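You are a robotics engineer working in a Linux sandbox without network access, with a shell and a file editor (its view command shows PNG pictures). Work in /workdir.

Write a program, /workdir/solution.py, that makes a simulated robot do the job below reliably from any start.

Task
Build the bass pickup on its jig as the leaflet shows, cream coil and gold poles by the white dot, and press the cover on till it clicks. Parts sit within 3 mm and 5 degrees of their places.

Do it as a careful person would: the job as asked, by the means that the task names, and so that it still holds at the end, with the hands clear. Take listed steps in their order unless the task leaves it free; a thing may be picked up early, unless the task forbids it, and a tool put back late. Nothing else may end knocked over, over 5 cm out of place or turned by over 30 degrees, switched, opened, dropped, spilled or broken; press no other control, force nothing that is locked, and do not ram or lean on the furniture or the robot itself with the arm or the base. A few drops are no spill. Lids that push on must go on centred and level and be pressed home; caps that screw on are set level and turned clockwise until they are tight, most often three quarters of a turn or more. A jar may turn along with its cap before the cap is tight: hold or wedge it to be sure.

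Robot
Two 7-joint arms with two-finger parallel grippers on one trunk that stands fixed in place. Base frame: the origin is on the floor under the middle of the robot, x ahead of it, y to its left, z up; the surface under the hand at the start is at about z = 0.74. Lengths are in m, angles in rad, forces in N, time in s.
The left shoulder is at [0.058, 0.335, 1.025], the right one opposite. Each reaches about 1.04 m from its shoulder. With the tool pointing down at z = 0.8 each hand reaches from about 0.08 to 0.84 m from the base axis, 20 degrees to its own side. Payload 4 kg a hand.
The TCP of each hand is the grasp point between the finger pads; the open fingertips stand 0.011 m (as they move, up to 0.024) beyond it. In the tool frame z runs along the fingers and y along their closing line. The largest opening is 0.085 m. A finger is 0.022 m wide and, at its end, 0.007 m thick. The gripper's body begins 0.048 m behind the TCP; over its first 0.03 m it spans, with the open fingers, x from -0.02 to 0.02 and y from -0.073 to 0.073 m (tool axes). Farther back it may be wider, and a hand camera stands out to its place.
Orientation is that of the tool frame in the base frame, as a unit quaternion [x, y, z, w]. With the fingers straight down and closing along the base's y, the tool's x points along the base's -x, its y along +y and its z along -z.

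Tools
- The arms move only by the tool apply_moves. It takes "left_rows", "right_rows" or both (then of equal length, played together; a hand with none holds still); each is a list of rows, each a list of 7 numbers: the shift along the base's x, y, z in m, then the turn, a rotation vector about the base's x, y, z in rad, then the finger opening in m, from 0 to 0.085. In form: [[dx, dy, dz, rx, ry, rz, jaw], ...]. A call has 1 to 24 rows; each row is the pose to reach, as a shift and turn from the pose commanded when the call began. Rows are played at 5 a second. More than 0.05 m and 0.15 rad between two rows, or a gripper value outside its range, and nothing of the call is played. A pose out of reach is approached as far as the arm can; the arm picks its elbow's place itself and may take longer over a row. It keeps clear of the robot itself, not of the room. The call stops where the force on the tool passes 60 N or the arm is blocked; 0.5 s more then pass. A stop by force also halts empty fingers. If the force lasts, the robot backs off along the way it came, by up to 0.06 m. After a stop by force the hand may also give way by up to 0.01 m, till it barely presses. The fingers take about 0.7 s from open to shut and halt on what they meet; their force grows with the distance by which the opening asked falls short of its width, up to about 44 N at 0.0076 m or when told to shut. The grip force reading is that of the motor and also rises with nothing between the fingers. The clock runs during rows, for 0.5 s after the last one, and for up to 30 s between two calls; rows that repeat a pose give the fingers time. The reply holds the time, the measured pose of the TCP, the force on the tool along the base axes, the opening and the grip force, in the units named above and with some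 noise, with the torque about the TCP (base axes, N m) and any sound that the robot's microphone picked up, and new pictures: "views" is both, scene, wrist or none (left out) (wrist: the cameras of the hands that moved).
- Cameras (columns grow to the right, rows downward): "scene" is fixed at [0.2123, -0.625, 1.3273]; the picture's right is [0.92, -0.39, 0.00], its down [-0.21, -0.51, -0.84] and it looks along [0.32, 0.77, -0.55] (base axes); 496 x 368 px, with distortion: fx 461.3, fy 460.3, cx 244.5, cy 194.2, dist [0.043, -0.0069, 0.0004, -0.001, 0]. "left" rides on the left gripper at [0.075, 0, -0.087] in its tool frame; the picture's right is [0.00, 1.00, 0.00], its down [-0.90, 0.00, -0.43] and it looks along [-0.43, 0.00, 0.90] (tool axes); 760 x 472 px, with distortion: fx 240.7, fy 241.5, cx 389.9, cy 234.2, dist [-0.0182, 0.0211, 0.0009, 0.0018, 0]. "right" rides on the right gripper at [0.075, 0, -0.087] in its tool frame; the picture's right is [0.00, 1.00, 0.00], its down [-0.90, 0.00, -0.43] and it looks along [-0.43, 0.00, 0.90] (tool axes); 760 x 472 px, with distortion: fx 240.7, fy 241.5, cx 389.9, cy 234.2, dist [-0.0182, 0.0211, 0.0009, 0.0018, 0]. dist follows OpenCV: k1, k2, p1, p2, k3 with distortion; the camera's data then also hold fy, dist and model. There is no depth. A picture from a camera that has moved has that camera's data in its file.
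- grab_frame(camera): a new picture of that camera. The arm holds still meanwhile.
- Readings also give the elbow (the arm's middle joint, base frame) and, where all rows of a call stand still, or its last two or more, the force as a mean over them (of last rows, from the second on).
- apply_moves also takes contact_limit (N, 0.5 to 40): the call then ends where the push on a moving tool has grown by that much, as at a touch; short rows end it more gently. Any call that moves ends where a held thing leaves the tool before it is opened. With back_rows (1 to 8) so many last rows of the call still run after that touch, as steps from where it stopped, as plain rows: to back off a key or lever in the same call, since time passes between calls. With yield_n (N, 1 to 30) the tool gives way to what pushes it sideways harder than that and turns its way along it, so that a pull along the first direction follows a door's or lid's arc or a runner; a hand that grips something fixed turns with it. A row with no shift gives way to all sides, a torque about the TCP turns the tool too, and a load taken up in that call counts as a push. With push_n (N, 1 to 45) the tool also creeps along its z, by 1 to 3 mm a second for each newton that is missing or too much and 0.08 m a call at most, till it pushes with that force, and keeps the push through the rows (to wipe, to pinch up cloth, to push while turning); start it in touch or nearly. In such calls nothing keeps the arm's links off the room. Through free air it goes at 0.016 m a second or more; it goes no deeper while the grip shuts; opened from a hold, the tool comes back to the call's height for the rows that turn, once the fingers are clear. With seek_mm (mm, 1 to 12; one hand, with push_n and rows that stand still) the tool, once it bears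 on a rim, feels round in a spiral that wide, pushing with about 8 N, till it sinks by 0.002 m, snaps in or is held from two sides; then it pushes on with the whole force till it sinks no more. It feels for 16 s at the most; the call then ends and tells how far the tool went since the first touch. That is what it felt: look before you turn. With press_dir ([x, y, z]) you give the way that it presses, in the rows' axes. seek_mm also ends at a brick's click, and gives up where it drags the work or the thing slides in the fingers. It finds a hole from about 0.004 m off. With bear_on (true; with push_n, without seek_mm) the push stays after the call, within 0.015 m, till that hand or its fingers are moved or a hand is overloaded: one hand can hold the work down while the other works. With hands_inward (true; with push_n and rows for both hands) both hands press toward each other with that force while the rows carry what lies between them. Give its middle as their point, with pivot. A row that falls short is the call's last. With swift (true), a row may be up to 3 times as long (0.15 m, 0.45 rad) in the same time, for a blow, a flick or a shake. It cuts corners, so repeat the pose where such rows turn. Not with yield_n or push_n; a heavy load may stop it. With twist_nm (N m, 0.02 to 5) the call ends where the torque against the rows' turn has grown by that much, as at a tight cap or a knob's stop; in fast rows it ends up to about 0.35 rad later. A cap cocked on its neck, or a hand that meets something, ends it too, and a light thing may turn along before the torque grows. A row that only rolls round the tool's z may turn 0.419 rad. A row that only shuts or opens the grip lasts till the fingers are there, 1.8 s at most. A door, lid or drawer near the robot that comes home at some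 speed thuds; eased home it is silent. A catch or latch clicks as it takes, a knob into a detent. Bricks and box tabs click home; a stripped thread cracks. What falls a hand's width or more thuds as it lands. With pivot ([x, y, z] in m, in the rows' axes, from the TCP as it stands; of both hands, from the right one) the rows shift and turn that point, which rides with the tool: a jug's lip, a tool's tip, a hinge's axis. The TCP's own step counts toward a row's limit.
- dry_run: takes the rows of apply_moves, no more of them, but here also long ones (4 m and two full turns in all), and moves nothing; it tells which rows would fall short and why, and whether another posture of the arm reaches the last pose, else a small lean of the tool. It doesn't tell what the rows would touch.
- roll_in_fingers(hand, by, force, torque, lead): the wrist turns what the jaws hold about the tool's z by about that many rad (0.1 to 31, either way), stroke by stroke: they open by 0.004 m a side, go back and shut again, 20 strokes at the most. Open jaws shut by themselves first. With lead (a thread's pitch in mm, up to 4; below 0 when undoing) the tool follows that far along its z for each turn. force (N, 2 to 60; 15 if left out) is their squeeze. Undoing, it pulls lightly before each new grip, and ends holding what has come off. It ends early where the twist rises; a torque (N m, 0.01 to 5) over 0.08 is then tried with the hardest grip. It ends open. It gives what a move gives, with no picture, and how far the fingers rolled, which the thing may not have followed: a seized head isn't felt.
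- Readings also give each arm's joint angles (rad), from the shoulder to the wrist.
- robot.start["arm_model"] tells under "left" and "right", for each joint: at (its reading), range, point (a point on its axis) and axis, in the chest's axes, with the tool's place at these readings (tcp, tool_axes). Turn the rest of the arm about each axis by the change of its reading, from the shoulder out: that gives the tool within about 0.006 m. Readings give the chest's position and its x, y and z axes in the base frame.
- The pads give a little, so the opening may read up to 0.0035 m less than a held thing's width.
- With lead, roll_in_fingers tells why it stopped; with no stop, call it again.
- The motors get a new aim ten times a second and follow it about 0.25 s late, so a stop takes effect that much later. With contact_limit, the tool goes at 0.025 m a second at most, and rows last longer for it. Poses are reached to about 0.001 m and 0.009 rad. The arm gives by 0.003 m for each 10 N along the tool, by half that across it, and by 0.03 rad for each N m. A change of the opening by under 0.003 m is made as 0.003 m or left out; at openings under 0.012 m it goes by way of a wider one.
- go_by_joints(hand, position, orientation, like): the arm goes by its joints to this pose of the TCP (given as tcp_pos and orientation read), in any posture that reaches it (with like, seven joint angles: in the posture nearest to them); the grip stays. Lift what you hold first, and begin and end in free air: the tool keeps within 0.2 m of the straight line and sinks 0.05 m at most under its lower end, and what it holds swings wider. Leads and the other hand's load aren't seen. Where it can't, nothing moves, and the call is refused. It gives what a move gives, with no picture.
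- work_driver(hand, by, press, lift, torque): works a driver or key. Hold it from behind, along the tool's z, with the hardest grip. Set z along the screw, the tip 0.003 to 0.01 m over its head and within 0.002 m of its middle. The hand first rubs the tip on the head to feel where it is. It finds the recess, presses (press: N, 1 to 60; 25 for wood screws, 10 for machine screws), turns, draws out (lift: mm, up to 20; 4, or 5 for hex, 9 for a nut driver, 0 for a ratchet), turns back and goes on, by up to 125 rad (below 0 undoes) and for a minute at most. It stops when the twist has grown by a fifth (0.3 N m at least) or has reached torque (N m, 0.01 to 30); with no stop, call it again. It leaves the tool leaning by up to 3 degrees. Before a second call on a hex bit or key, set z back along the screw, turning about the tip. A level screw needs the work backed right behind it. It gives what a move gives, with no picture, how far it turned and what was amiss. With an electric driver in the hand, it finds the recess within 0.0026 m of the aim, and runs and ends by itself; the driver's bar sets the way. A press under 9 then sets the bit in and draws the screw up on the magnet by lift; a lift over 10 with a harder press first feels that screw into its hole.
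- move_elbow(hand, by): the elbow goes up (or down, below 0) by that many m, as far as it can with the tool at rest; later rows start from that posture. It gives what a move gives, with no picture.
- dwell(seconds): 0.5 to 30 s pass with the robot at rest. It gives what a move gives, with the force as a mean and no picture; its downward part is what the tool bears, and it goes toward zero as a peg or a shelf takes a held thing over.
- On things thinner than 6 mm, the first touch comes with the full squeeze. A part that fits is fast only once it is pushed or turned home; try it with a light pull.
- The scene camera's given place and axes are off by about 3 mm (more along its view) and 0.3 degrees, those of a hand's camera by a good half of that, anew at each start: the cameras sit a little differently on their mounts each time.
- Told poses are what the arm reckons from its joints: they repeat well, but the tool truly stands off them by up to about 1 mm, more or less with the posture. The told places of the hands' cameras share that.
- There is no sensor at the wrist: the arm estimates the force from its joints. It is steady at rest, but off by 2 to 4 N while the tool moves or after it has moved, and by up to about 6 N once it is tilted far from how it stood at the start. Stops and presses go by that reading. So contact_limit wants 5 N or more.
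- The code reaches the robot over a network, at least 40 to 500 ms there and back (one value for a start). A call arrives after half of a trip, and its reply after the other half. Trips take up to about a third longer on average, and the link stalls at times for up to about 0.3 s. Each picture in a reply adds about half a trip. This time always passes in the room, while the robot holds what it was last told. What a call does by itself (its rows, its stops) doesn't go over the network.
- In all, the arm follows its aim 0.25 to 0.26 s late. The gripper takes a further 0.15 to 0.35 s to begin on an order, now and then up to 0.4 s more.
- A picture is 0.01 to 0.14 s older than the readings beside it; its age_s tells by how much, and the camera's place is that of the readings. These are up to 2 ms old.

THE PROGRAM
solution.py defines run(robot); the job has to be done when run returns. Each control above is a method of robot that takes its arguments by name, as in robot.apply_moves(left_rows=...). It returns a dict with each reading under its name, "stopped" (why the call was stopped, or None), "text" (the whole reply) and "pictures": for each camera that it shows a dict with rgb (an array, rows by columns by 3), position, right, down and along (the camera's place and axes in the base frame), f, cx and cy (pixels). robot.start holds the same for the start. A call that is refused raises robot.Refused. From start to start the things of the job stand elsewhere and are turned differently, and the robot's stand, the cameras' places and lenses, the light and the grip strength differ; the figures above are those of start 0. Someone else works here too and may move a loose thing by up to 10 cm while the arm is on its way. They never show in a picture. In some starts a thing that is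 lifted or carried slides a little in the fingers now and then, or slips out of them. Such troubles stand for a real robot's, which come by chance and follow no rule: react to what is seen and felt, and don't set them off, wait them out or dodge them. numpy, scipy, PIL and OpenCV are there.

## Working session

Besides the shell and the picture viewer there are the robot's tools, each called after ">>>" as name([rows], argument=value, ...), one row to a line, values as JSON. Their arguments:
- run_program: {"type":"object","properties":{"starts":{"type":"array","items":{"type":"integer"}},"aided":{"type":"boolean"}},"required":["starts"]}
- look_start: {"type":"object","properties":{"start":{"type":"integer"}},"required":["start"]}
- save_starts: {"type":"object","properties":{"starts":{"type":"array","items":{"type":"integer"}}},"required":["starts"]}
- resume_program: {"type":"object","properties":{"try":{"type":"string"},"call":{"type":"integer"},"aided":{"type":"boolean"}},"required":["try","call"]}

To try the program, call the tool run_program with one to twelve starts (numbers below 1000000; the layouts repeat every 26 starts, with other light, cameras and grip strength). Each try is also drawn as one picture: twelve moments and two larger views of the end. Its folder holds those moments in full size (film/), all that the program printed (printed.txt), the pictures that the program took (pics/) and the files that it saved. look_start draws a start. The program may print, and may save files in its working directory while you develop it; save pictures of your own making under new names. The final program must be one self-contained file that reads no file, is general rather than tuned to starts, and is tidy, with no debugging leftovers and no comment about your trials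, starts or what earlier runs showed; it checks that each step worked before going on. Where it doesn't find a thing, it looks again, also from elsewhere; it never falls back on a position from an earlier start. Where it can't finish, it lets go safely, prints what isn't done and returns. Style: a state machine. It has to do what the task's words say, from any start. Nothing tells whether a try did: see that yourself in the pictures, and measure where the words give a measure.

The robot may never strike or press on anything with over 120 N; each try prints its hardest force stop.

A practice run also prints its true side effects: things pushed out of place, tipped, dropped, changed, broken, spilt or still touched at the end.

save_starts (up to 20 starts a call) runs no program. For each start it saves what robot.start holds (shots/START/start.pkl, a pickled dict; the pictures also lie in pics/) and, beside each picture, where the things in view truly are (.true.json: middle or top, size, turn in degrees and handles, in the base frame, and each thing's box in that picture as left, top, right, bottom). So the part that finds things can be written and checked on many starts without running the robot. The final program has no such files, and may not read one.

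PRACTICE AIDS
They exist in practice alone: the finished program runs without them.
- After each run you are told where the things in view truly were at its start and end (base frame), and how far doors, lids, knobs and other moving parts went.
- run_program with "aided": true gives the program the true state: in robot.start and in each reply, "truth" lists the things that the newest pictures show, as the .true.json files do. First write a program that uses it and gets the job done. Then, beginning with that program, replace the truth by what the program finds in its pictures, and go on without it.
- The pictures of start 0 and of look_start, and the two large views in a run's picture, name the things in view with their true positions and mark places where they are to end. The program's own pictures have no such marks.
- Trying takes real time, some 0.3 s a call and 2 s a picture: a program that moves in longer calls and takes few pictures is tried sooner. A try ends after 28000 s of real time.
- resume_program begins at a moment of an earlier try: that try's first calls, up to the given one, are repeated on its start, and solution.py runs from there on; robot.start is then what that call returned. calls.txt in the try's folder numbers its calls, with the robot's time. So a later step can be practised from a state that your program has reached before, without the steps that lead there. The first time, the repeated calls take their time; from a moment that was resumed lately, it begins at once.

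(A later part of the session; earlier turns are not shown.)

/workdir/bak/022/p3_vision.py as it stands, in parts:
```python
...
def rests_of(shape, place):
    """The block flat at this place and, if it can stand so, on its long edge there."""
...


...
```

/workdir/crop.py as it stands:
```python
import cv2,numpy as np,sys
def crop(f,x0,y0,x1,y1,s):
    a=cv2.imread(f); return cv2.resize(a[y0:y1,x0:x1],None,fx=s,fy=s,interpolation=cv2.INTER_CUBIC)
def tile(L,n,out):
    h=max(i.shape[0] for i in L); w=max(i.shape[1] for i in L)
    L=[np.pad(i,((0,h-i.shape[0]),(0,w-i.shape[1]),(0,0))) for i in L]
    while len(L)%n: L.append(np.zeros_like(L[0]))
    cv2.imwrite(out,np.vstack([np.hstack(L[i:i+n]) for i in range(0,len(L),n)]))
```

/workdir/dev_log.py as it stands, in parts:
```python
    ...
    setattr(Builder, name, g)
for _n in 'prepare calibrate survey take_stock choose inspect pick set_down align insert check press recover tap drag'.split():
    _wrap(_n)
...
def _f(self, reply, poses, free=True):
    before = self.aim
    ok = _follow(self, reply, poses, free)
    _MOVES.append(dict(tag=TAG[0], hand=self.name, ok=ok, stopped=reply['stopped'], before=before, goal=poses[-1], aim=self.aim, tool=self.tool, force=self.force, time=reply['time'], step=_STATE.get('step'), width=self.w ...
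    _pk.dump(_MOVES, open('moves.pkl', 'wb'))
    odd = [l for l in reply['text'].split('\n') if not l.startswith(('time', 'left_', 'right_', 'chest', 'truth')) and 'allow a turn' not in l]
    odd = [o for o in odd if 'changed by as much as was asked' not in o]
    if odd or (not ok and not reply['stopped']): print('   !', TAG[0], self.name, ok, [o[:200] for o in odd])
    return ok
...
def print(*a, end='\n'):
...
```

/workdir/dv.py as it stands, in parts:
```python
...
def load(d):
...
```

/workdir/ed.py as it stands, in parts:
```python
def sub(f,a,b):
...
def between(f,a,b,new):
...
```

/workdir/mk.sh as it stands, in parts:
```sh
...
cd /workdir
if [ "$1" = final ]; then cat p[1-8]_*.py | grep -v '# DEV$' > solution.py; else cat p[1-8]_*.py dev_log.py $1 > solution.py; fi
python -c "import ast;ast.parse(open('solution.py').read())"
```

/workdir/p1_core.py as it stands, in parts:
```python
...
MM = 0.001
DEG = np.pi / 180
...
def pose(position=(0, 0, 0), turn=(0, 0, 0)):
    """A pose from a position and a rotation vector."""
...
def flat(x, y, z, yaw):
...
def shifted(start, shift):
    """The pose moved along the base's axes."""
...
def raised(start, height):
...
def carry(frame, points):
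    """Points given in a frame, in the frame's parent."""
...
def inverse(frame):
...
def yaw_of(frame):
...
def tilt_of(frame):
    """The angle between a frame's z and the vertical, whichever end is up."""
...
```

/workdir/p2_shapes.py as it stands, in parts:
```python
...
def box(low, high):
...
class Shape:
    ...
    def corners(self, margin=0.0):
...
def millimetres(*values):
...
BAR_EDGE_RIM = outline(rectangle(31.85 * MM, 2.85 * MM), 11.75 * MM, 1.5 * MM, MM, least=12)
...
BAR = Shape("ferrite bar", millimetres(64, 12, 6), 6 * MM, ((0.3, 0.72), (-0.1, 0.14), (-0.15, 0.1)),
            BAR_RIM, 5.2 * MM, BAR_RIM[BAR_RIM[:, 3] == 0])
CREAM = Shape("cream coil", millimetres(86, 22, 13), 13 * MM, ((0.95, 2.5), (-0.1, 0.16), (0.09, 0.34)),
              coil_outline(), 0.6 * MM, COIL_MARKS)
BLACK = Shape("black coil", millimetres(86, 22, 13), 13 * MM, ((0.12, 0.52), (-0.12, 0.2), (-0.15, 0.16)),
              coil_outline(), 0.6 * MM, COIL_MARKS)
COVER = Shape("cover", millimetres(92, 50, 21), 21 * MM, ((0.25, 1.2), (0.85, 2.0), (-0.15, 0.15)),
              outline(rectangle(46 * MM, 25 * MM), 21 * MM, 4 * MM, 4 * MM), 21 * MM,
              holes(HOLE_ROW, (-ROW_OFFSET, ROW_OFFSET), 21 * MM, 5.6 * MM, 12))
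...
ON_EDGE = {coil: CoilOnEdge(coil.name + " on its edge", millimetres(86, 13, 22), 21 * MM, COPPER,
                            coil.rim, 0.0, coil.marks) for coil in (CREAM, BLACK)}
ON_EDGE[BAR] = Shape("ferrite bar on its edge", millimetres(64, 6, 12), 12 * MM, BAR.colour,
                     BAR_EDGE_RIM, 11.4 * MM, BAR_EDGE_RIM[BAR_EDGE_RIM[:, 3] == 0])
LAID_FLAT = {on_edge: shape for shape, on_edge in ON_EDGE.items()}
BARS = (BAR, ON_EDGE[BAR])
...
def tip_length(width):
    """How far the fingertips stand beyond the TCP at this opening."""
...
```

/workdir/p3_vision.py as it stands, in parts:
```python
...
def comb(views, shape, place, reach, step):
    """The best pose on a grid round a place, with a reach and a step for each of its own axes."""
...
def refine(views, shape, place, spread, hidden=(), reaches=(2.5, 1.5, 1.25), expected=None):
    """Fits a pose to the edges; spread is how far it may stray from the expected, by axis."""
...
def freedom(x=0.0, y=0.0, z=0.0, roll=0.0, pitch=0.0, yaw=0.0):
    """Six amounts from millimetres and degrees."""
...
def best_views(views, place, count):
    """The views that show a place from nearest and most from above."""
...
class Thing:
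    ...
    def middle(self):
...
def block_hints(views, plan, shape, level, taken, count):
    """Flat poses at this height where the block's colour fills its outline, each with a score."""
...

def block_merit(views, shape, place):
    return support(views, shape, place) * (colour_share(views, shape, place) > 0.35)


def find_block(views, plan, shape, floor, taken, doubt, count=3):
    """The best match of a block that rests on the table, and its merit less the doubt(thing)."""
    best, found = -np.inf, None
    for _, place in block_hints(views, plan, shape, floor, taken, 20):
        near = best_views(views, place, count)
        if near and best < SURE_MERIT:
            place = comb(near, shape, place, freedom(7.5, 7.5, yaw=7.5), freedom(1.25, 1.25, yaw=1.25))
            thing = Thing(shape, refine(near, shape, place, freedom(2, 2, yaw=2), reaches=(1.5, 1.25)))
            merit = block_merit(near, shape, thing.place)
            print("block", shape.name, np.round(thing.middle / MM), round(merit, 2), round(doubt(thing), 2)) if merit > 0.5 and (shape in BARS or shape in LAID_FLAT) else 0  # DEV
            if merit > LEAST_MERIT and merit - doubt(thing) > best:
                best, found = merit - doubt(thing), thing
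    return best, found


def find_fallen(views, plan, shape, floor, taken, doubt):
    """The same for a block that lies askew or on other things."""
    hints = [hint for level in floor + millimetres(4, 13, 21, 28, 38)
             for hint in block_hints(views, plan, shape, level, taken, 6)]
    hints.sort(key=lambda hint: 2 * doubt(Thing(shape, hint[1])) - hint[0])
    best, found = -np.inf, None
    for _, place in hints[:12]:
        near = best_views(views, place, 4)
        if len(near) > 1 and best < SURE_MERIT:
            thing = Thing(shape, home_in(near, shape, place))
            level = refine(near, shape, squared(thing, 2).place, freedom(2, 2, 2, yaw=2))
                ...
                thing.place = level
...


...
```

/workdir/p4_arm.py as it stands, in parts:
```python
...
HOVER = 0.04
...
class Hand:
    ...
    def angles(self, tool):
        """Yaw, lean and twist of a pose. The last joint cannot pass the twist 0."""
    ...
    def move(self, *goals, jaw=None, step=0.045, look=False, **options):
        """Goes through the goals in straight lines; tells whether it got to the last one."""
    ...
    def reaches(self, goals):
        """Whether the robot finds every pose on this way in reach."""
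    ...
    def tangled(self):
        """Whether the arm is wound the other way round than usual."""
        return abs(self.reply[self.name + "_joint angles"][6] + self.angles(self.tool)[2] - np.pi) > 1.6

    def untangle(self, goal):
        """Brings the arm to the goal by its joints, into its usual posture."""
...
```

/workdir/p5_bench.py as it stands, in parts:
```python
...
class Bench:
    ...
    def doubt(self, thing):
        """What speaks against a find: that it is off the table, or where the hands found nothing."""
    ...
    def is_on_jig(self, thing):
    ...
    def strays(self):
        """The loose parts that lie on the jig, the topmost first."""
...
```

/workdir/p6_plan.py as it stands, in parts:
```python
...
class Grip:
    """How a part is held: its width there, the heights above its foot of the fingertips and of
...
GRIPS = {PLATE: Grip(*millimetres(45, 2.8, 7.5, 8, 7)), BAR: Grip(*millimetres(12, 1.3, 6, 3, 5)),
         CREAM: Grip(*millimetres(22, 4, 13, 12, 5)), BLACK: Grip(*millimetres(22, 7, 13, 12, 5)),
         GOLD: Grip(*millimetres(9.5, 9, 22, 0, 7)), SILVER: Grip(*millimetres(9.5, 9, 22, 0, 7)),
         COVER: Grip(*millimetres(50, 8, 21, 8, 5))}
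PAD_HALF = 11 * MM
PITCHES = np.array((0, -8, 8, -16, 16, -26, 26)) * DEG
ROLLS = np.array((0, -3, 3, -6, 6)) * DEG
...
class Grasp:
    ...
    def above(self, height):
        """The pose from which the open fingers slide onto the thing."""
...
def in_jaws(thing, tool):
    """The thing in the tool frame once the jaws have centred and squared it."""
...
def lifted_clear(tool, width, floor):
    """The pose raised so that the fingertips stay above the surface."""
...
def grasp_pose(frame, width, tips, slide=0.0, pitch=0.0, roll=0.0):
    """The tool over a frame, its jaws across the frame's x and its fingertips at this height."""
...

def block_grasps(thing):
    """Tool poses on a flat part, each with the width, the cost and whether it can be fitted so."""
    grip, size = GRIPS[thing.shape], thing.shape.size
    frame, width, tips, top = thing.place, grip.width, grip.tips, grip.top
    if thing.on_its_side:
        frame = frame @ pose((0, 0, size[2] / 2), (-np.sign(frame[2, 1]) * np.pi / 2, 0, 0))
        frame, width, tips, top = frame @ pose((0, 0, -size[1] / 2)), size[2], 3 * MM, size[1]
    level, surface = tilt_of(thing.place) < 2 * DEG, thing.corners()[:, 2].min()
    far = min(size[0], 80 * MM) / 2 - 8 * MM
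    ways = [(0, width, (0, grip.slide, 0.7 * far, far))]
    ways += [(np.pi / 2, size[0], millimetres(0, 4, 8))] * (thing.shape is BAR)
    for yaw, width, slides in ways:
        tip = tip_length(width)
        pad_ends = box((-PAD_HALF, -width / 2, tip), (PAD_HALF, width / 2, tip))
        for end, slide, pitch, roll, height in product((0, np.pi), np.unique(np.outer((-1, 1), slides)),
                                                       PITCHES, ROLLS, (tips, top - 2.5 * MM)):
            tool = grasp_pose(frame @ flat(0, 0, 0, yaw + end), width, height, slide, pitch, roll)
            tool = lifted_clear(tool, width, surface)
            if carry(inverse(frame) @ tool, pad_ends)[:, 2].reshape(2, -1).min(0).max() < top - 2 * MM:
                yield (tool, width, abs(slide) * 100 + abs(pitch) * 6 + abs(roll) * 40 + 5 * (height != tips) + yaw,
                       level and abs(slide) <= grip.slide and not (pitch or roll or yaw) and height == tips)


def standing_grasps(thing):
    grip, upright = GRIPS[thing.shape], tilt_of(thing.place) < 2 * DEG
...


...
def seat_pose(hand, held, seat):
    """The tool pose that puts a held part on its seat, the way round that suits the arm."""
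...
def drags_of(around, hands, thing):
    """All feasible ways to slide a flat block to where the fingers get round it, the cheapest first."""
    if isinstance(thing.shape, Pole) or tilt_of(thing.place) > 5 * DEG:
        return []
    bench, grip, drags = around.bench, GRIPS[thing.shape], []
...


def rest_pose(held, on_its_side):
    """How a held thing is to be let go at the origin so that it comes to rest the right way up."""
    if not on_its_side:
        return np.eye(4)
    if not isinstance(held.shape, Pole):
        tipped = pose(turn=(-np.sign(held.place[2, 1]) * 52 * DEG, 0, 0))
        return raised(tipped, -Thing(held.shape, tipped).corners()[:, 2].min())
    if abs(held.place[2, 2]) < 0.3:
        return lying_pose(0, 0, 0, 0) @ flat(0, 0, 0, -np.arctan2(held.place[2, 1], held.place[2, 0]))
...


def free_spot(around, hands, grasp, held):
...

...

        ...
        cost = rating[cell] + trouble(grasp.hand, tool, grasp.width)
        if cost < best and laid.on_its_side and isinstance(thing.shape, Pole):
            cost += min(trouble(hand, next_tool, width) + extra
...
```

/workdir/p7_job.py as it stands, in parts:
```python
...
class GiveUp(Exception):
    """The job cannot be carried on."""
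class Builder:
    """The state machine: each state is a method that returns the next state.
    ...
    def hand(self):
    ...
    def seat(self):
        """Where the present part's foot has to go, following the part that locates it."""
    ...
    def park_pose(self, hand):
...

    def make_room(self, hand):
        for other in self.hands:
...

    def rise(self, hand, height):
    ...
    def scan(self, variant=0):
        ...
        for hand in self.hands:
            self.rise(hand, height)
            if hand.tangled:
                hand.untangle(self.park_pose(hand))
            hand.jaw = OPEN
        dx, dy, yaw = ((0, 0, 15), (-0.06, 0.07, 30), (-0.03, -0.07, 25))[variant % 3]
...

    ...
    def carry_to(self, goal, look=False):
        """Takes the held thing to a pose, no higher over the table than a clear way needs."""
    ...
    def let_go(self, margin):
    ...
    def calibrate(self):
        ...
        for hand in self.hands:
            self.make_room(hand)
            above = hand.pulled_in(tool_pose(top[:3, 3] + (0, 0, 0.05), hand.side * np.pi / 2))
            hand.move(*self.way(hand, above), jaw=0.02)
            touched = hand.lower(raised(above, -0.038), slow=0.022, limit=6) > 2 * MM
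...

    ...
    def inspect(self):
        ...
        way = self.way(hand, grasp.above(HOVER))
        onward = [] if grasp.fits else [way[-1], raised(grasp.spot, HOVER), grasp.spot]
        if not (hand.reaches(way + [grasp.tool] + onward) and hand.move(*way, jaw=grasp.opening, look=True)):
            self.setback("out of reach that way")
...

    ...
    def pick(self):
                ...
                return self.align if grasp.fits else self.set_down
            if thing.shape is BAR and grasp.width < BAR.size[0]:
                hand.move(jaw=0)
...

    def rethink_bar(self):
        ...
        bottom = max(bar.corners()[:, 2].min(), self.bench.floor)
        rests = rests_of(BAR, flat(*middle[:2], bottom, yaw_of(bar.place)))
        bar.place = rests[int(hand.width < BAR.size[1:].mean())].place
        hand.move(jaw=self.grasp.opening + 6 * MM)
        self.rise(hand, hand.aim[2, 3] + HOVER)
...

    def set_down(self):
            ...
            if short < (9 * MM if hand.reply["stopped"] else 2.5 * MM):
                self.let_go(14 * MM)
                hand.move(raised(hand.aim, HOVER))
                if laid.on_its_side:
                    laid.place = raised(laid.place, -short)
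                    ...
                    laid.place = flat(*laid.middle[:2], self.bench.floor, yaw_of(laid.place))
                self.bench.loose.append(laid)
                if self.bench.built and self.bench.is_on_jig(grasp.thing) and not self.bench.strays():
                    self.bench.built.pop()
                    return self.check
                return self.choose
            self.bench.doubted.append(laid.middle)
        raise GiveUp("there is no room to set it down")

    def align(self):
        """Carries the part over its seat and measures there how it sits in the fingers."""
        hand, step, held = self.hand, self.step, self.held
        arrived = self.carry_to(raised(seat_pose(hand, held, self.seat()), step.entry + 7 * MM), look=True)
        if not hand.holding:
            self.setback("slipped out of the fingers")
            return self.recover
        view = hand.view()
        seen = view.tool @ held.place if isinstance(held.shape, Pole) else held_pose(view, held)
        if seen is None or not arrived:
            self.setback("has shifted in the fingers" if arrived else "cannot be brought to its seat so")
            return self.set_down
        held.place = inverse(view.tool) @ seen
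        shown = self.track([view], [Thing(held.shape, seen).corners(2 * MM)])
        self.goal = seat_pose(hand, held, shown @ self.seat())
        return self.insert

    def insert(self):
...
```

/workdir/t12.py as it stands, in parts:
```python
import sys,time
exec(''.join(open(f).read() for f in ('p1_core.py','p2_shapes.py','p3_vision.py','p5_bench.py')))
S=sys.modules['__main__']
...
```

View /workdir/v/a.png

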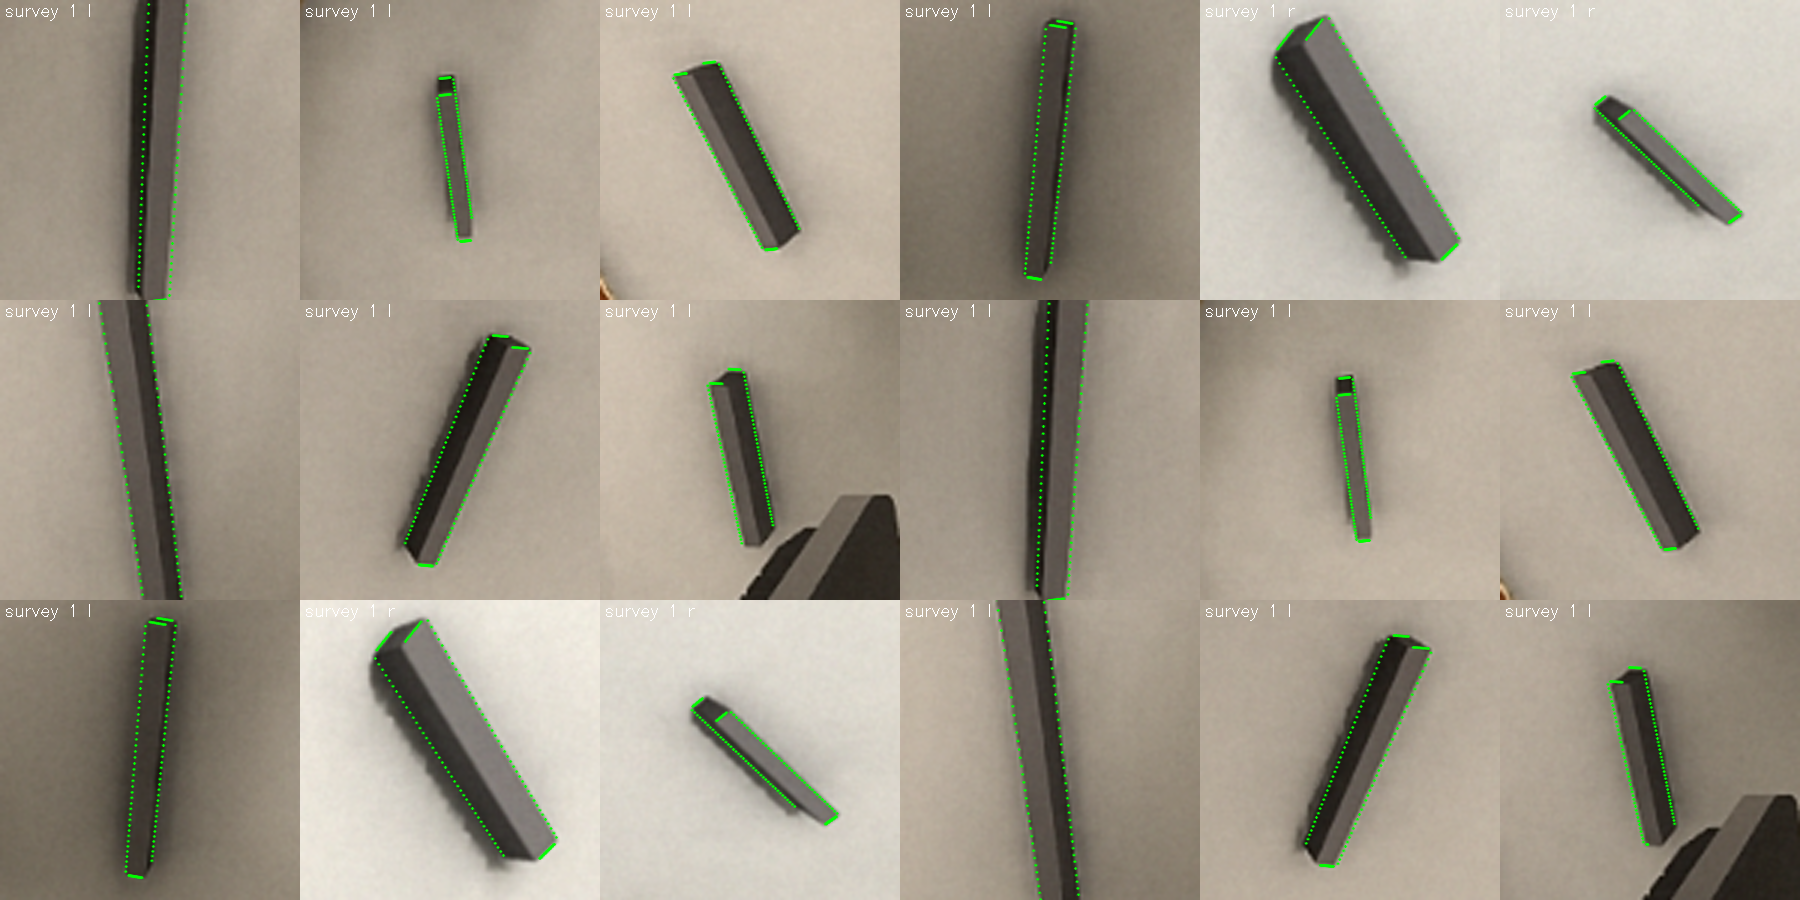

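```bash
cd /workdir; cat > t32.py <<'E'
from dv import *
E=ON_EDGE[BAR]; m0=E.marks
def best(near,sh,p):
    p=comb(near,sh,p,freedom(7.5,7.5,yaw=7.5),freedom(1.25,1.25,yaw=1.25)); p=refine(near,sh,p,freedom(2,2,yaw=2),reaches=(1.5,1.25)); return round(float(block_merit(near,sh,p)),2)
def row(W,tr):
    near=best_views(W,tr,3); r=[best(near,BAR,tr)]
    for m in (m0,E.rim): E.marks=m; r.append(best(near,E,tr))
    return r
V=load('022_start50'); last={w.hand.name:w.hand for w in V}
for v in V: v.hand=last[v.hand.name]
fl=V[40].meta['floor']
print('on edge',[row(V[e-14 if e==39 else e-11:e+1],flat(.641,.125,fl,21.5*DEG)) for e in (39,55,67,79,103,115)])
print('false',[row(V[e-11:e+1],flat(x,y,fl,0)) for e in (39,55,103) for x,y in((.658,-.269),(.629,-.148))])
for d in sorted(glob.glob('runs/022_*'))+sorted(glob.glob('runs/021_*'))[:3]:
    V=load(d[5:]); last={w.hand.name:w.hand for w in V}
    for v in V: v.hand=last[v.hand.name]
    p=[t for t in V[20].meta['loose'] if t[0]==BAR.name][0][1]
    print('flat',d[5:],row(V[:20],p))
E
python t32.py
```

```text
on edge [[0.36, 0.61, 0.64], [0.53, 0.76, 0.78], [0.41, 0.66, 0.69], [0.55, 0.83, 0.89], [0.44, 0.66, 0.71], [0.54, 0.72, 0.78]]
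false [[0.0, 0.48, 0.54], [0.0, 0.24, 0.0], [0.28, 0.48, 0.54], [0.0, 0.26, 0.0], [0.0, 0.0, 0.0], [0.28, 0.0, 0.0]]
flat 022_start27 [0.79, 0.46, 0.4]
flat 022_start44 [0.74, 0.38, 0.34]
flat 022_start47 [0.97, 0.52, 0.4]
flat 022_start48 [0.87, 0.37, 0.31]
flat 022_start49 [0.76, 0.35, 0.31]
flat 022_start50 [0.81, 0.51, 0.47]
flat 022_start51 [0.88, 0.43, 0.24]
flat 021_start20 [0.78, 0.41, 0.41]
```

```bash
cd /workdir; python - <<'E'
from ed import *
sub('p2_shapes.py',"11.4 * MM, BAR_EDGE_RIM[BAR_EDGE_RIM[:, 3] == 0])","11.4 * MM, BAR_EDGE_RIM)")
f='p3_vision.py'
sub(f,'''    best, found = -np.inf, None
    for _, place in block_hints(views, plan, shape, floor, taken, 20):
''','''    best, found = -np.inf, None
    for place in likeliest(block_hints(views, plan, shape, floor, taken, 50), shape, doubt)[:20]:
''')
sub(f,'''    hints.sort(key=lambda hint: 2 * doubt(Thing(shape, hint[1])) - hint[0])
    best, found = -np.inf, None
    for _, place in hints[:12]:
''','''    best, found = -np.inf, None
    for place in likeliest(hints, shape, doubt)[:12]:
''')
sub(f,'''def block_merit(''','''def likeliest(hints, shape, doubt):
    return [place for _, place in sorted(hints, key=lambda hint: 2 * doubt(Thing(shape, hint[1])) - hint[0])]


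def block_merit(''')
f='p4_arm.py'
sub(f,'''        """Whether the arm is wound the other way round than usual."""
        return abs(self.reply[self.name + "_joint angles"][6] + self.angles(self.tool)[2] - np.pi) > 1.6
''','''        """Whether the arm's shoulder or wrist is wound the other way round than usual."""
        joints = self.reply[self.name + "_joint angles"]
        return abs(joints[0]) > 1.8 or abs(joints[6] + self.angles(self.tool)[2] - np.pi) > 1.6
''')
f='p6_plan.py'
sub(f,'''         COVER: Grip(*millimetres(50, 8, 21, 8, 5))}''','''         COVER: Grip(*millimetres(50, 8, 21, 8, 5)), ON_EDGE[BAR]: Grip(*millimetres(6, 2, 12, 3, 5)),
         **{ON_EDGE[coil]: Grip(*millimetres(13, 8, 22, 12, 5)) for coil in (CREAM, BLACK)}}''')
between(f,'def block_grasps(thing):','def standing_grasps(','''def block_grasps(thing):
    """Tool poses on a block, each with the width, the cost and whether it can be fitted so."""
    grip, size = GRIPS[thing.shape], thing.shape.size
    level = tilt_of(thing.place) < 2 * DEG and thing.shape not in LAID_FLAT
    surface, far = thing.corners()[:, 2].min(), min(size[0], 80 * MM) / 2 - 8 * MM
    ways = [(0, grip.width, (0, grip.slide, 0.7 * far, far))]
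    ways += [(np.pi / 2, size[0], millimetres(0, 4, 8))] * (thing.shape in BARS)
    for (yaw, width, slides), end in product(ways, (0, np.pi)):
        frame, tip = thing.place @ flat(0, 0, 0, yaw + end), tip_length(width)
        pad_ends = box((-PAD_HALF, -width / 2, tip), (PAD_HALF, width / 2, tip))
        upright = np.clip(-np.arcsin(frame[2, 1]), -30 * DEG, 30 * DEG)
        rolls = ROLLS if abs(upright) < 12 * DEG else np.linspace(0, upright, 5)
        for slide, pitch, roll, tips in product(np.unique(np.outer((-1, 1), slides)), PITCHES, rolls,
                                                (grip.tips, grip.top - 2.5 * MM)):
            tool = lifted_clear(grasp_pose(frame, width, tips, slide, pitch, roll), width, surface)
            if carry(inverse(frame) @ tool, pad_ends)[:, 2].reshape(2, -1).min(0).max() < grip.top - 2 * MM:
                cost = abs(slide) * 100 + abs(pitch) * 6 + min(abs(roll) * 40, 5) + 5 * (tips != grip.tips) + yaw
                yield (tool, width, cost,
                       level and abs(slide) <= grip.slide and not (pitch or roll or yaw) and tips == grip.tips)


''')
sub(f,'''    if isinstance(thing.shape, Pole) or tilt_of(thing.place) > 5 * DEG:
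        return []''','''    if isinstance(thing.shape, Pole) or thing.shape in LAID_FLAT or tilt_of(thing.place) > 5 * DEG:
        return []''')
sub(f,'''    if not on_its_side:
        return np.eye(4)
    if not isinstance(held.shape, Pole):
        tipped = pose(turn=(-np.sign(held.place[2, 1]) * 52 * DEG, 0, 0))
        return raised(tipped, -Thing(held.shape, tipped).corners()[:, 2].min())
''','''    if not (on_its_side and isinstance(held.shape, Pole)):
        return np.eye(4)
''')
sub(f,"if cost < best and laid.on_its_side and isinstance(thing.shape, Pole):","if cost < best and laid.on_its_side:")
f='p7_job.py'
sub(f,'''            if thing.shape is BAR and grasp.width < BAR.size[0]:''','''            if thing.shape in BARS and grasp.width < BAR.size[0]:''')
sub(f,'''        rests = rests_of(BAR, flat(*middle[:2], bottom, yaw_of(bar.place)))
        bar.place = rests[int(hand.width < BAR.size[1:].mean())].place
''','''        bar.shape = min(BARS, key=lambda shape: abs(shape.size[1] - hand.width))
        bar.place = flat(*middle[:2], bottom, yaw_of(bar.place))
''')
sub(f,'''                self.let_go(14 * MM)
                hand.move(raised(hand.aim, HOVER))
                if laid''','''                self.let_go(14 * MM)
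                if laid''')
sub(f,'''                self.bench.loose.append(laid)
                if self.bench.built and self.bench.is_on_jig(grasp.thing) and not self.bench.strays():
                    self.bench.built.pop()
                    return self.check
                return self.choose
            self.bench.doubted.append(laid.middle)
        raise GiveUp("there is no room to set it down")
''','''                self.bench.loose.append(laid)
                return self.topple if laid.shape in LAID_FLAT and grasp.width < BAR.size[0] else self.withdraw
            self.bench.doubted.append(laid.middle)
        raise GiveUp("there is no room to set it down")

    def topple(self):
        """Tips the part just set down from its edge onto its face, with a finger against its top."""
        hand, part = self.hand, self.bench.loose[-1]
        _, width, height = part.shape.size
        hand.move(lifted_clear(hand.aim, width + 24 * MM, self.bench.floor + height - 4.5 * MM), jaw=width + 24 * MM)
        across = part.place[:3, 1]
        touch = shifted(hand.aim, across * (hand.width - width) / 2)
        hand.move(touch, shifted(touch, (0.7 * across + (0, 0, 0.1)) * height), step=3 * MM, contact_limit=8)
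        part.shape, part.place = LAID_FLAT[part.shape], shifted(part.place, across * (width + height) / 2)
        return self.withdraw

    def withdraw(self):
        """Lifts the open hand. Once the jig is cleared of what fell on it, its last part is checked."""
        bench = self.bench
        self.hand.move(raised(self.hand.aim, HOVER))
        if bench.built and bench.is_on_jig(self.grasp.thing) and not bench.strays():
            bench.built.pop()
            return self.check
        return self.choose
''')
sub(f,'''        onward = [] if grasp.fits else [way[-1], raised(grasp.spot, HOVER), grasp.spot]
        if not (hand.reaches(way + [grasp.tool] + onward) and hand.move(*way, jaw=grasp.opening, look=True)):''','''        end = seat_pose(hand, in_jaws(thing, grasp.tool), self.seat()) if grasp.fits else grasp.spot
        if not (hand.reaches(way + [grasp.tool, way[-1], raised(end, HOVER), end])
                and hand.move(*way, jaw=grasp.opening, look=True)):''')
sub(f,'''        self.make_room(hand)
        way = self.way(hand, grasp.above(HOVER))''','''        self.make_room(hand)
        self.unwind(hand)
        way = self.way(hand, grasp.above(HOVER))''')
sub(f,'''            self.rise(hand, height)
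            if hand.tangled:
                hand.untangle(self.park_pose(hand))
''','''            self.rise(hand, height)
            self.unwind(hand)
''')
sub(f,'''    def make_room(self, hand):''','''    def unwind(self, hand):
        if hand.tangled:
            self.rise(hand, self.bench.floor + 0.135)
            hand.untangle(self.park_pose(hand))

    def make_room(self, hand):''')
sub(f,'''                return self.check
            rim = max(rim, height)
''','''                return self.check
            if not hand.reply["stopped"]:
                break
            rim = max(rim, height)
''')
sub('dev_log.py',"recover tap drag'","recover tap drag topple'")
sub('dev_log.py',"width=self.width))\n    _pk.dump(_MOVES","width=self.width, joints=reply[self.name + '_joint angles']))\n    _pk.dump(_MOVES")
E
cat inj_at.py; cat mk.sh; ./mk.sh; python t24.py 022_start50 70
```

```text
_align = Builder.align
_SETS = [[(3, -38, 0), (4, 32, 10), (8, 0, 20), (12, 0, 30)],
         [(2, 0, 0), (3, 5, 15), (5, -13, 3), (9, 57, 0), (12, 20, 0)]]
_todo = []
def _al(self):
    if not _todo:
        _todo.extend([None] + _SETS[int(round(self.bench.jig.middle[1] * 20 - 0.7)) % 2])
    k = len(self.bench.built)
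    for item in _todo[1:]:
        if item[0] == k:
            _todo.remove(item); hand = self.hand
            seat = self.seat().copy(); seat[:2, 3] = self.bench.jig.middle[:2] + millimetres(*item[1:])
            self.carry_to(raised(seat_pose(hand, self.held, seat), max(self.step.entry + 7 * MM, 0.018)))
            print('inject drop at', item)
            j = hand.jaw
            hand.move(jaw=hand.width + 0.012)
            hand.move(jaw=j)
            break
    return _align(self)
Builder.align = _al
#!/bin/bash
cd /workdir
if [ "$1" = final ]; then cat p[1-8]_*.py | grep -v '# DEV$' > solution.py; else cat p[1-8]_*.py dev_log.py $1 > solution.py; fi
python -c "import ast;ast.parse(open('solution.py').read())"
ferrite bar: cannot be got at
survey 0.7
```

>>> run_program(starts=[50,27])

```text
start 50: the program ran to its end; ended at 460 s after 202 calls; force stops 0; side effects: none; picture: runs/025_start50/film.png
truly, at the start (base frame, m): brass base plate middle [0.482, 0.133, 0.749], turned -83.0 degrees; ferrite bar middle [0.639, 0.128, 0.743], turned -167.0 degrees; cream coil middle [0.727, 0.064, 0.746], turned -161.0 degrees; black coil middle [0.768, -0.077, 0.746], turned -144.0 degrees; gold pole piece middle [0.523, -0.031, 0.751], turned 112.0 degrees; gold pole piece middle [0.735, -0.348, 0.751], turned -23.0 degrees; gold pole piece middle [0.54, -0.153, 0.751], turned 106.0 degrees; gold pole piece middle [0.592, 0.056, 0.751], turned 174.0 degrees; silver pole piece middle [0.485, 0.035, 0.751], turned -162.0 degrees; silver pole piece middle [0.538, 0.079, 0.751], turned -150.0 degrees; silver pole piece middle [0.697, -0.062, 0.751], turned 167.0 degrees; silver pole piece middle [0.486, -0.115, 0.751], turned -143.0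 degrees; pickup cover middle [0.766, -0.188, 0.751], turned 97.0 degrees; pole holder middle [0.623, -0.23, 0.747], turned 0.0 degrees
truly, at the end (base frame, m): brass base plate middle [0.638, -0.065, 0.769], turned -90.0 degrees; ferrite bar middle [0.638, -0.064, 0.765], turned 90.0 degrees; cream coil middle [0.627, -0.065, 0.774], turned -90.0 degrees; black coil middle [0.649, -0.065, 0.774], turned -90.0 degrees; gold pole piece middle [0.627, -0.074, 0.773], turned 97.0 degrees; gold pole piece middle [0.627, -0.055, 0.773], turned 161.0 degrees; silver pole piece middle [0.65, -0.074, 0.773], turned -169.0 degrees; silver pole piece middle [0.649, -0.055, 0.773], turned -165.0 degrees; silver pole piece middle [0.65, -0.036, 0.773], turned -108.0 degrees; silver pole piece middle [0.65, -0.093, 0.773], turned -126.0 degrees; switch tip middle [0.571, -0.599, 0.806], turned -90.0 degrees; knurled nut middle [0.571, -0.599, 0.791], turned -90.0 degrees; black knob middle [0.578, -0.649, 0.805], turned -90.0 degrees; knurled nut middle [0.578, -0.649, 0.791], turned -90.0 degrees; new panel middle [0.579, -0.655, 0.784], turned -82.0 degrees; black knob middle [0.587, -0.708, 0.805], turned -90.0 degrees
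The pickup is built and its cover has clicked home. | MB 426 | setbacks: 0

start 27: the program ran to its end; ended at 628 s after 249 calls; force stops 0; side effects: none; picture: runs/025_start27/film.png
truly, at the start (base frame, m): brass base plate middle [0.469, 0.155, 0.749], turned -113.0 degrees; ferrite bar middle [0.598, -0.01, 0.743], turned -6.0 degrees; cream coil middle [0.596, 0.274, 0.746], turned -118.0 degrees; black coil middle [0.719, 0.192, 0.746], turned 154.0 degrees; gold pole piece middle [0.726, -0.019, 0.751], turned 32.0 degrees; gold pole piece middle [0.582, 0.018, 0.751], turned 68.0 degrees; gold pole piece middle [0.494, -0.033, 0.751], turned 32.0 degrees; gold pole piece middle [0.447, -0.062, 0.751], turned 63.0 degrees; silver pole piece middle [0.523, 0.039, 0.751], turned 100.0 degrees; silver pole piece middle [0.557, 0.088, 0.751], turned -9.0 degrees; silver pole piece middle [0.535, -0.118, 0.751], turned -66.0 degrees; silver pole piece middle [0.627, -0.001, 0.756], turned 74.0 degrees; pickup cover middle [0.773, -0.158, 0.751], turned 10.0 degrees; pole holder middle [0.623, -0.08, 0.747], turned 0.0 degrees; switch tip middle [0.571, -0.449, 0.806], turned -90.0 degrees; knurled nut middle [0.571, -0.449, 0.791], turned -90.0 degrees
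truly, at the end (base frame, m): brass base plate middle [0.638, 0.085, 0.769], turned -90.0 degrees; cream coil middle [0.627, 0.085, 0.774], turned -90.0 degrees; black coil middle [0.65, 0.085, 0.774], turned 90.0 degrees; gold pole piece middle [0.627, 0.094, 0.773], turned 97.0 degrees; gold pole piece middle [0.627, 0.114, 0.773], turned 138.0 degrees; gold pole piece middle [0.628, 0.076, 0.773], turned 42.0 degrees; gold pole piece middle [0.627, 0.056, 0.773], turned 70.0 degrees; silver pole piece middle [0.65, 0.076, 0.773], turned 113.0 degrees; silver pole piece middle [0.65, 0.095, 0.773], turned -80.0 degrees; silver pole piece middle [0.65, 0.114, 0.773], turned 22.0 degrees; silver pole piece middle [0.65, 0.057, 0.773], turned 59.0 degrees; pickup cover middle [0.638, 0.085, 0.773], turned 90.0 degrees; switch tip middle [0.571, -0.449, 0.806], turned -90.0 degrees; knurled nut middle [0.571, -0.449, 0.791], turned -90.0 degrees; black knob middle [0.578, -0.499, 0.805], turned -90.0 degrees; knurled nut middle [0.578, -0.499, 0.791], turned -90.0 degrees
The pickup is built and its cover has clicked home. | MB 499 | setbacks: 1
```

```bash
cd /workdir; cat inj_drop.py; cat lg3.sh; for s in 50 27; do bash lg3.sh 023_start$s | cut -c1-200 | head -34; done
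```

```text
import os as _os
_align = Builder.align
_rng = [None]; _done = []
_STEPS = [0,1,2,3,4,9,12]
def _al(self):
    k = len(self.bench.built)
    if _rng[0] is None: _rng[0] = np.random.default_rng(int(abs(self.bench.jig.middle[1]) * 1e7 + self.hands[0].reply['time'] * 100) % 100000)
    if _done.count(k) < _STEPS.count(k):
        _done.append(k); r = _rng[0]; hand = self.hand
        goal = raised(seat_pose(hand, self.held, self.seat()), self.step.entry + 7 * MM)
        start = hand.aim; self._way = None
        mv = hand.move; got = []
        hand.move = lambda *g, **o: got.extend(g)
        self.carry_to(goal); del hand.move
        poses = hand.path(got, 0.012)
        near = [i for i, p in enumerate(poses) if self.bench.jig.distance(p[:3, 3]) < 0.012 and np.linalg.norm((p - goal)[:2, 3]) > 0.004]
        i = int(r.choice(near)) if near else len(poses) // 2
        hand.move(got[0], poses[i], step=0.03)
        print('inject drop at', np.round((poses[i] - goal)[:3, 3] / MM))
        j = hand.jaw
        hand.move(*poses[i:i + 1], jaw=hand.width + 0.012)
        hand.move(jaw=j)
    return _align(self)
Builder.align = _al
cut -c1-${W:-170} runs/$1/log.txt | grep -v '^fallen\|^inspect\|^goldn\|^pick short\|^free\|^insert (0, 0)\|^set down short\|slipped out\|bias' | sed 's/  stock.*cov[^ ]*/  stock/; s/ [gs][oi]l\[[0-9,-]*,751\]//g; s/\[-\?0\. \+-\?0\.\]//' | uniqcut: runs/023_start50/log.txt: No such file or directory
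cut: runs/023_start27/log.txt: No such file or directory
```

```bash
cd /workdir; bash lg3.sh 025_start27 | grep -v "fits True" | cut -c1-200 | head; cat > inj_edge.py <<'E'

_align = Builder.align
# step, x, y offset from the jig's middle (mm), roll (deg), height of the foot above the seat (mm)
_SETS = [[(1, 0, 0, 55, 26), (2, -14.5, 2, 0, 11), (3, 14, 2.8, 0, 11)],
         [(1, 34, 0, 55, 22), (2, -11.3, 6, 0, 17), (3, 36, 0, 50, 24)],
         [(1, -75, 0, 55, 10), (2, -90, 0, 55, 10), (3, 11.3, -5, 0, 20)]]
_todo = []
def _al(self):
    if not _todo:
        _todo.extend([None] + _SETS[int(round(self.bench.jig.middle[1] * 20 - 0.7)) % 3])
    k = len(self.bench.built)
    for item in _todo[1:]:
        if item[0] == k:
            _todo.remove(item); hand = self.hand
            seat = self.seat().copy(); seat[:2, 3] = self.bench.jig.middle[:2] + millimetres(*item[1:3])
            level = raised(seat_pose(hand, self.held, seat), item[4] * MM)
            self.carry_to(raised(level, 0.02 * bool(item[3]) + 0.006))
            part = (level @ self.held.place)[:3, 3]
            axis = seat[:3, 0] * np.sign(seat[1, 0])
            tipped = pose(part, -axis * item[3] * DEG) @ shifted(level, -part)
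            hand.move(raised(tipped, 0.006 + 0.014 * bool(item[3])), tipped)
            print('inject drop at', item)
            j = hand.jaw
            hand.move(jaw=hand.width + 0.012)
            hand.move(shifted(hand.aim, -0.03 * hand.aim[:3, 2]))
            hand.move(raised(level, 0.03), jaw=j)
            break
    return _align(self)
Builder.align = _al
E
./mk.sh inj_edge.py; grep -o "holder[^;]*" lst.txt | head -26 | tr '\n' ' ' | cut -c1-1500; head -c 600 lst.txt
```

```text
block ferrite bar [598. -10. 743.] 0.72 0.0
  stock bas[469,155,749] cre[595,274,747] bla[718,192,746] fer[598,-10,743] gol[582,
base plate: not where it was
block ferrite bar [598. -10. 743.] 0.76 0.0
  stock bas[453,210,749] cre[595,274,746] bla[718,192,746] fer[598,-10,743] gol[727,-
seated [-0.5  0.1  0.2] [-1.6  0.2  0. ] 0.86
== [1] v37 t=165.8 silver pole [627.  -1. 755.] left twist 115 lean [-4. -7.] open 24 fits False cost 16.8 [467.  36. 773.]
== [1] v38 t=189.3 ferrite bar [598. -10. 743.] left twist 116 lean [ 0. -0.] open 78 fits False cost 10.8 [483. 128. 759.]
seated [0.1 0.3 0.5] [0.3 0.1 0.5] 0.92
seated [-0.1 -0.2  0.2] [-0.2 -0.   0.1] 0.98
holder [0.573, -0.13, 0.747] [0.144, 0.072, 0.015] 0.0 0 [0.74, 0.755] holder [0.623, -0.08, 0.747] [0.144, 0.072, 0.015] 0.0 0 [0.74, 0.755] holder [0.573, -0.18, 0.747] [0.144, 0.072, 0.015] 0.0 0 [0.74, 0.755] holder [0.623, -0.13, 0.747] [0.144, 0.072, 0.015] 0.0 0 [0.74, 0.755] holder [0.623, -0.18, 0.747] [0.144, 0.072, 0.015] 0.0 0 [0.74, 0.755] holder [0.623, -0.23, 0.747] [0.144, 0.072, 0.015] 0.0 0 [0.74, 0.755] holder [0.573, -0.13, 0.747] [0.144, 0.072, 0.015] 0.0 0 [0.74, 0.755] holder [0.573, -0.28, 0.747] [0.144, 0.072, 0.015] 0.0 0 [0.74, 0.755] holder [0.573, -0.08, 0.747] [0.144, 0.072, 0.015] 0.0 0 [0.74, 0.755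] holder [0.623, -0.18, 0.747] [0.144, 0.072, 0.015] 0.0 0 [0.74, 0.755] holder [0.573, -0.28, 0.747] [0.144, 0.072, 0.015] 0.0 0 [0.74, 0.755] holder [0.623, -0.23, 0.747] [0.144, 0.072, 0.015] 0.0 0 [0.74, 0.755] holder [0.573, -0.13, 0.747] [0.144, 0.072, 0.015] 0.0 0 [0.74, 0.755] holder [0.573, -0.13, 0.747] [0.144, 0.072, 0.015] 0.0 0 [0.74, 0.755] holder [0.573, -0.23, 0.747] [0.144, 0.072, 0.015] 0.0 0 [0.74, 0.755] holder [0.623, -0.08, 0.747] [0.144, 0.072, 0.015] 0.0 0 [0.74, 0.755] holder [0.573, -0.13, 0.747] [0.144, 0.072, 0.015] 0.0 0 [0.74, 0.755] holder [0.623, -0.18, 0.747] [0.144, 0.072, 0.015] 0.0 0 [0.74, 0.755] holder [0.623, -0.18, 0.747] [0.144, 0.072, 0.015] 0.0 0 [0.74, 0.755] holder [0.573, -0.18, 0.747] [0.144, 0.072, 0.015] 0.0 0 [0.74, 0.755] holder [0.573, -0.18, 0.747] [0.144, 0.072, 0.015] 0.0 0 [0.74, 0.755] holder [0
== 0 [0.4839, 0.2483, 1.0652] [0.449, -0.1013, 1.0732] [ 0.2123 -0.625   1.3273]
    black coil [0.713, 0.117, 0.746] [0.086, 0.022, 0.013] 52.0 0 [0.74, 0.753]
    brass base plate [0.43, 0.239, 0.749] [0.12, 0.05, 0.018] 160.0 0 [0.74, 0.757]
    cream coil [0.607, 0.268, 0.746] [0.086, 0.022, 0.013] 177.0 0 [0.74, 0.753]
    ferrite bar [0.404, 0.07, 0.743] [0.064, 0.012, 0.006] 92.0 0 [0.74, 0.746]
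    gold pole piece [0.398, -0.053, 0.751] [0.01, 0.01, 0.022] 13.0 0 [0.74, 0.762]
    gold pole piece [0.492, 0.006, 0.751] [0.01, 0.01, 0.022] -131.0 0 [0.74, 0.762]
    gold pole piece [0.52
```

>>> run_program(starts=[1014,1016,1019], aided=true)

```text
start 1014: the program ran to its end; ended at 972 s after 300 calls; force stops 0; side effects: none; picture: runs/026_start1014/film.png
truly, at the start (base frame, m): brass base plate middle [0.43, 0.239, 0.749], turned 160.0 degrees; ferrite bar middle [0.404, 0.07, 0.743], turned 92.0 degrees; cream coil middle [0.607, 0.268, 0.746], turned 177.0 degrees; black coil middle [0.713, 0.117, 0.746], turned 52.0 degrees; gold pole piece middle [0.686, -0.168, 0.751], turned -69.0 degrees; gold pole piece middle [0.398, -0.053, 0.751], turned 13.0 degrees; gold pole piece middle [0.526, 0.172, 0.751], turned -147.0 degrees; gold pole piece middle [0.492, 0.006, 0.751], turned -131.0 degrees; silver pole piece middle [0.645, 0.078, 0.751], turned -160.0 degrees; silver pole piece middle [0.52, -0.202, 0.751], turned -104.0 degrees; silver pole piece middle [0.47, -0.202, 0.751], turned 155.0 degrees; silver pole piece middle [0.464, 0.068, 0.751], turned 156.0 degrees; pickup cover middle [0.71, -0.058, 0.751], turned 178.0 degrees; pole holder middle [0.573, -0.13, 0.747], turned 0.0 degrees
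truly, at the end (base frame, m): brass base plate middle [0.588, 0.035, 0.769], turned 91.0 degrees; ferrite bar middle [0.588, 0.035, 0.765], turned 91.0 degrees; cream coil middle [0.382, 0.134, 0.751], turned 89.0 degrees; black coil middle [0.713, 0.117, 0.746], turned 52.0 degrees; gold pole piece middle [0.686, -0.168, 0.751], turned -69.0 degrees; gold pole piece middle [0.398, -0.053, 0.751], turned 13.0 degrees; gold pole piece middle [0.526, 0.172, 0.751], turned -147.0 degrees; gold pole piece middle [0.492, 0.006, 0.751], turned -131.0 degrees; silver pole piece middle [0.645, 0.078, 0.751], turned -160.0 degrees; silver pole piece middle [0.52, -0.202, 0.751], turned -104.0 degrees; silver pole piece middle [0.47, -0.202, 0.751], turned 155.0 degrees; silver pole piece middle [0.464, 0.068, 0.751], turned 156.0 degrees; pickup cover middle [0.71, -0.058, 0.751], turned 178.0 degrees; switch tip middle [0.521, -0.5, 0.806], turned -90.0 degrees; knurled nut middle [0.521, -0.5, 0.791], turned -90.0 degrees; black knob middle [0.528, -0.549, 0.805], turned -90.0 degrees
Stopped (not in sight). Not done: cream coil, black coil, gold pole, gold pole, gold pole, | MB 634 | setbacks: 21

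start 1016: the program ran to its end; ended at 964 s after 269 calls; force stops 0; side effects: none; picture: runs/026_start1016/film.png
truly, at the start (base frame, m): brass base plate middle [0.431, -0.004, 0.749], turned -111.0 degrees; ferrite bar middle [0.691, 0.12, 0.743], turned -171.0 degrees; cream coil middle [0.475, 0.253, 0.746], turned 105.0 degrees; black coil middle [0.58, 0.206, 0.746], turned 46.0 degrees; gold pole piece middle [0.342, -0.216, 0.751], turned -17.0 degrees; gold pole piece middle [0.744, 0.079, 0.751], turned 14.0 degrees; gold pole piece middle [0.75, 0.115, 0.751], turned 45.0 degrees; gold pole piece middle [0.506, 0.081, 0.751], turned 54.0 degrees; silver pole piece middle [0.455, 0.166, 0.751], turned 97.0 degrees; silver pole piece middle [0.596, 0.108, 0.751], turned -35.0 degrees; silver pole piece middle [0.562, 0.139, 0.751], turned -156.0 degrees; silver pole piece middle [0.727, -0.183, 0.751], turned -2.0 degrees; pickup cover middle [0.713, -0.044, 0.751], turned -137.0 degrees; pole holder middle [0.573, -0.18, 0.747], turned 0.0 degrees; switch tip middle [0.521, -0.55, 0.806], turned -90.0 degrees; knurled nut middle [0.521, -0.55, 0.791], turned -90.0 degrees
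truly, at the end (base frame, m): brass base plate middle [0.588, -0.015, 0.769], turned -90.0 degrees; ferrite bar middle [0.588, -0.015, 0.765], turned -90.0 degrees; cream coil middle [0.401, 0.065, 0.751], turned 89.0 degrees; black coil middle [0.58, 0.206, 0.746], turned 46.0 degrees; gold pole piece middle [0.744, 0.079, 0.751], turned 14.0 degrees; gold pole piece middle [0.75, 0.115, 0.751], turned 45.0 degrees; gold pole piece middle [0.506, 0.081, 0.751], turned 54.0 degrees; silver pole piece middle [0.596, 0.108, 0.751], turned -35.0 degrees; silver pole piece middle [0.562, 0.139, 0.751], turned -156.0 degrees; silver pole piece middle [0.727, -0.183, 0.751], turned -2.0 degrees; pickup cover middle [0.713, -0.044, 0.751], turned -137.0 degrees; switch tip middle [0.521, -0.55, 0.806], turned -90.0 degrees; knurled nut middle [0.521, -0.55, 0.791], turned -90.0 degrees; black knob middle [0.528, -0.599, 0.805], turned -90.0 degrees; knurled nut middle [0.528, -0.599, 0.791], turned -90.0 degrees; new panel middle [0.529, -0.605, 0.784], turned -82.0 degrees
Stopped (not where it was). Not done: cream coil, black coil, gold pole, gold pole, gold p | MB 665 | setbacks: 17

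start 1019: the program ran to its end; ended at 846 s after 354 calls; force stops 0; side effects: none; picture: runs/026_start1019/film.png
truly, at the start (base frame, m): brass base plate middle [0.511, 0.125, 0.749], turned 102.0 degrees; ferrite bar middle [0.756, 0.089, 0.743], turned 58.0 degrees; cream coil middle [0.621, 0.154, 0.746], turned -65.0 degrees; black coil middle [0.712, 0.238, 0.746], turned -22.0 degrees; gold pole piece middle [0.581, -0.139, 0.751], turned 117.0 degrees; gold pole piece middle [0.558, 0.015, 0.751], turned -21.0 degrees; gold pole piece middle [0.78, -0.011, 0.751], turned -19.0 degrees; gold pole piece middle [0.692, -0.169, 0.751], turned 123.0 degrees; silver pole piece middle [0.541, -0.022, 0.751], turned 146.0 degrees; silver pole piece middle [0.479, -0.11, 0.751], turned 74.0 degrees; silver pole piece middle [0.694, 0.059, 0.751], turned 11.0 degrees; silver pole piece middle [0.663, -0.169, 0.751], turned -32.0 degrees; pickup cover middle [0.749, -0.132, 0.751], turned -84.0 degrees; pole holder middle [0.623, -0.23, 0.747], turned 0.0 degrees; pickup leaflet middle [0.934, -0.135, 0.873], turned -90.0 degrees
truly, at the end (base frame, m): brass base plate middle [0.638, -0.065, 0.769], turned 90.0 degrees; cream coil middle [0.627, -0.065, 0.774], turned -90.0 degrees; black coil middle [0.65, -0.065, 0.774], turned -90.0 degrees; gold pole piece middle [0.627, -0.037, 0.773], turned -157.0 degrees; gold pole piece middle [0.627, -0.094, 0.773], turned -68.0 degrees; gold pole piece middle [0.627, -0.056, 0.773], turned 21.0 degrees; gold pole piece middle [0.628, -0.075, 0.773], turned 69.0 degrees; silver pole piece middle [0.65, -0.075, 0.773], turned 140.0 degrees; silver pole piece middle [0.65, -0.094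, 0.773], turned 77.0 degrees; silver pole piece middle [0.65, -0.036, 0.773], turned 21.0 degrees; silver pole piece middle [0.65, -0.055, 0.773], turned -14.0 degrees; pickup cover middle [0.638, -0.065, 0.773], turned -90.0 degrees; switch tip middle [0.571, -0.599, 0.806], turned -90.0 degrees; knurled nut middle [0.571, -0.599, 0.791], turned -90.0 degrees; black knob middle [0.578, -0.649, 0.805], turned -90.0 degrees; knurled nut middle [0.578, -0.649, 0.791], turned -90.0 degrees
The pickup is built and its cover has clicked home. | MB 533 | setbacks: 8
```

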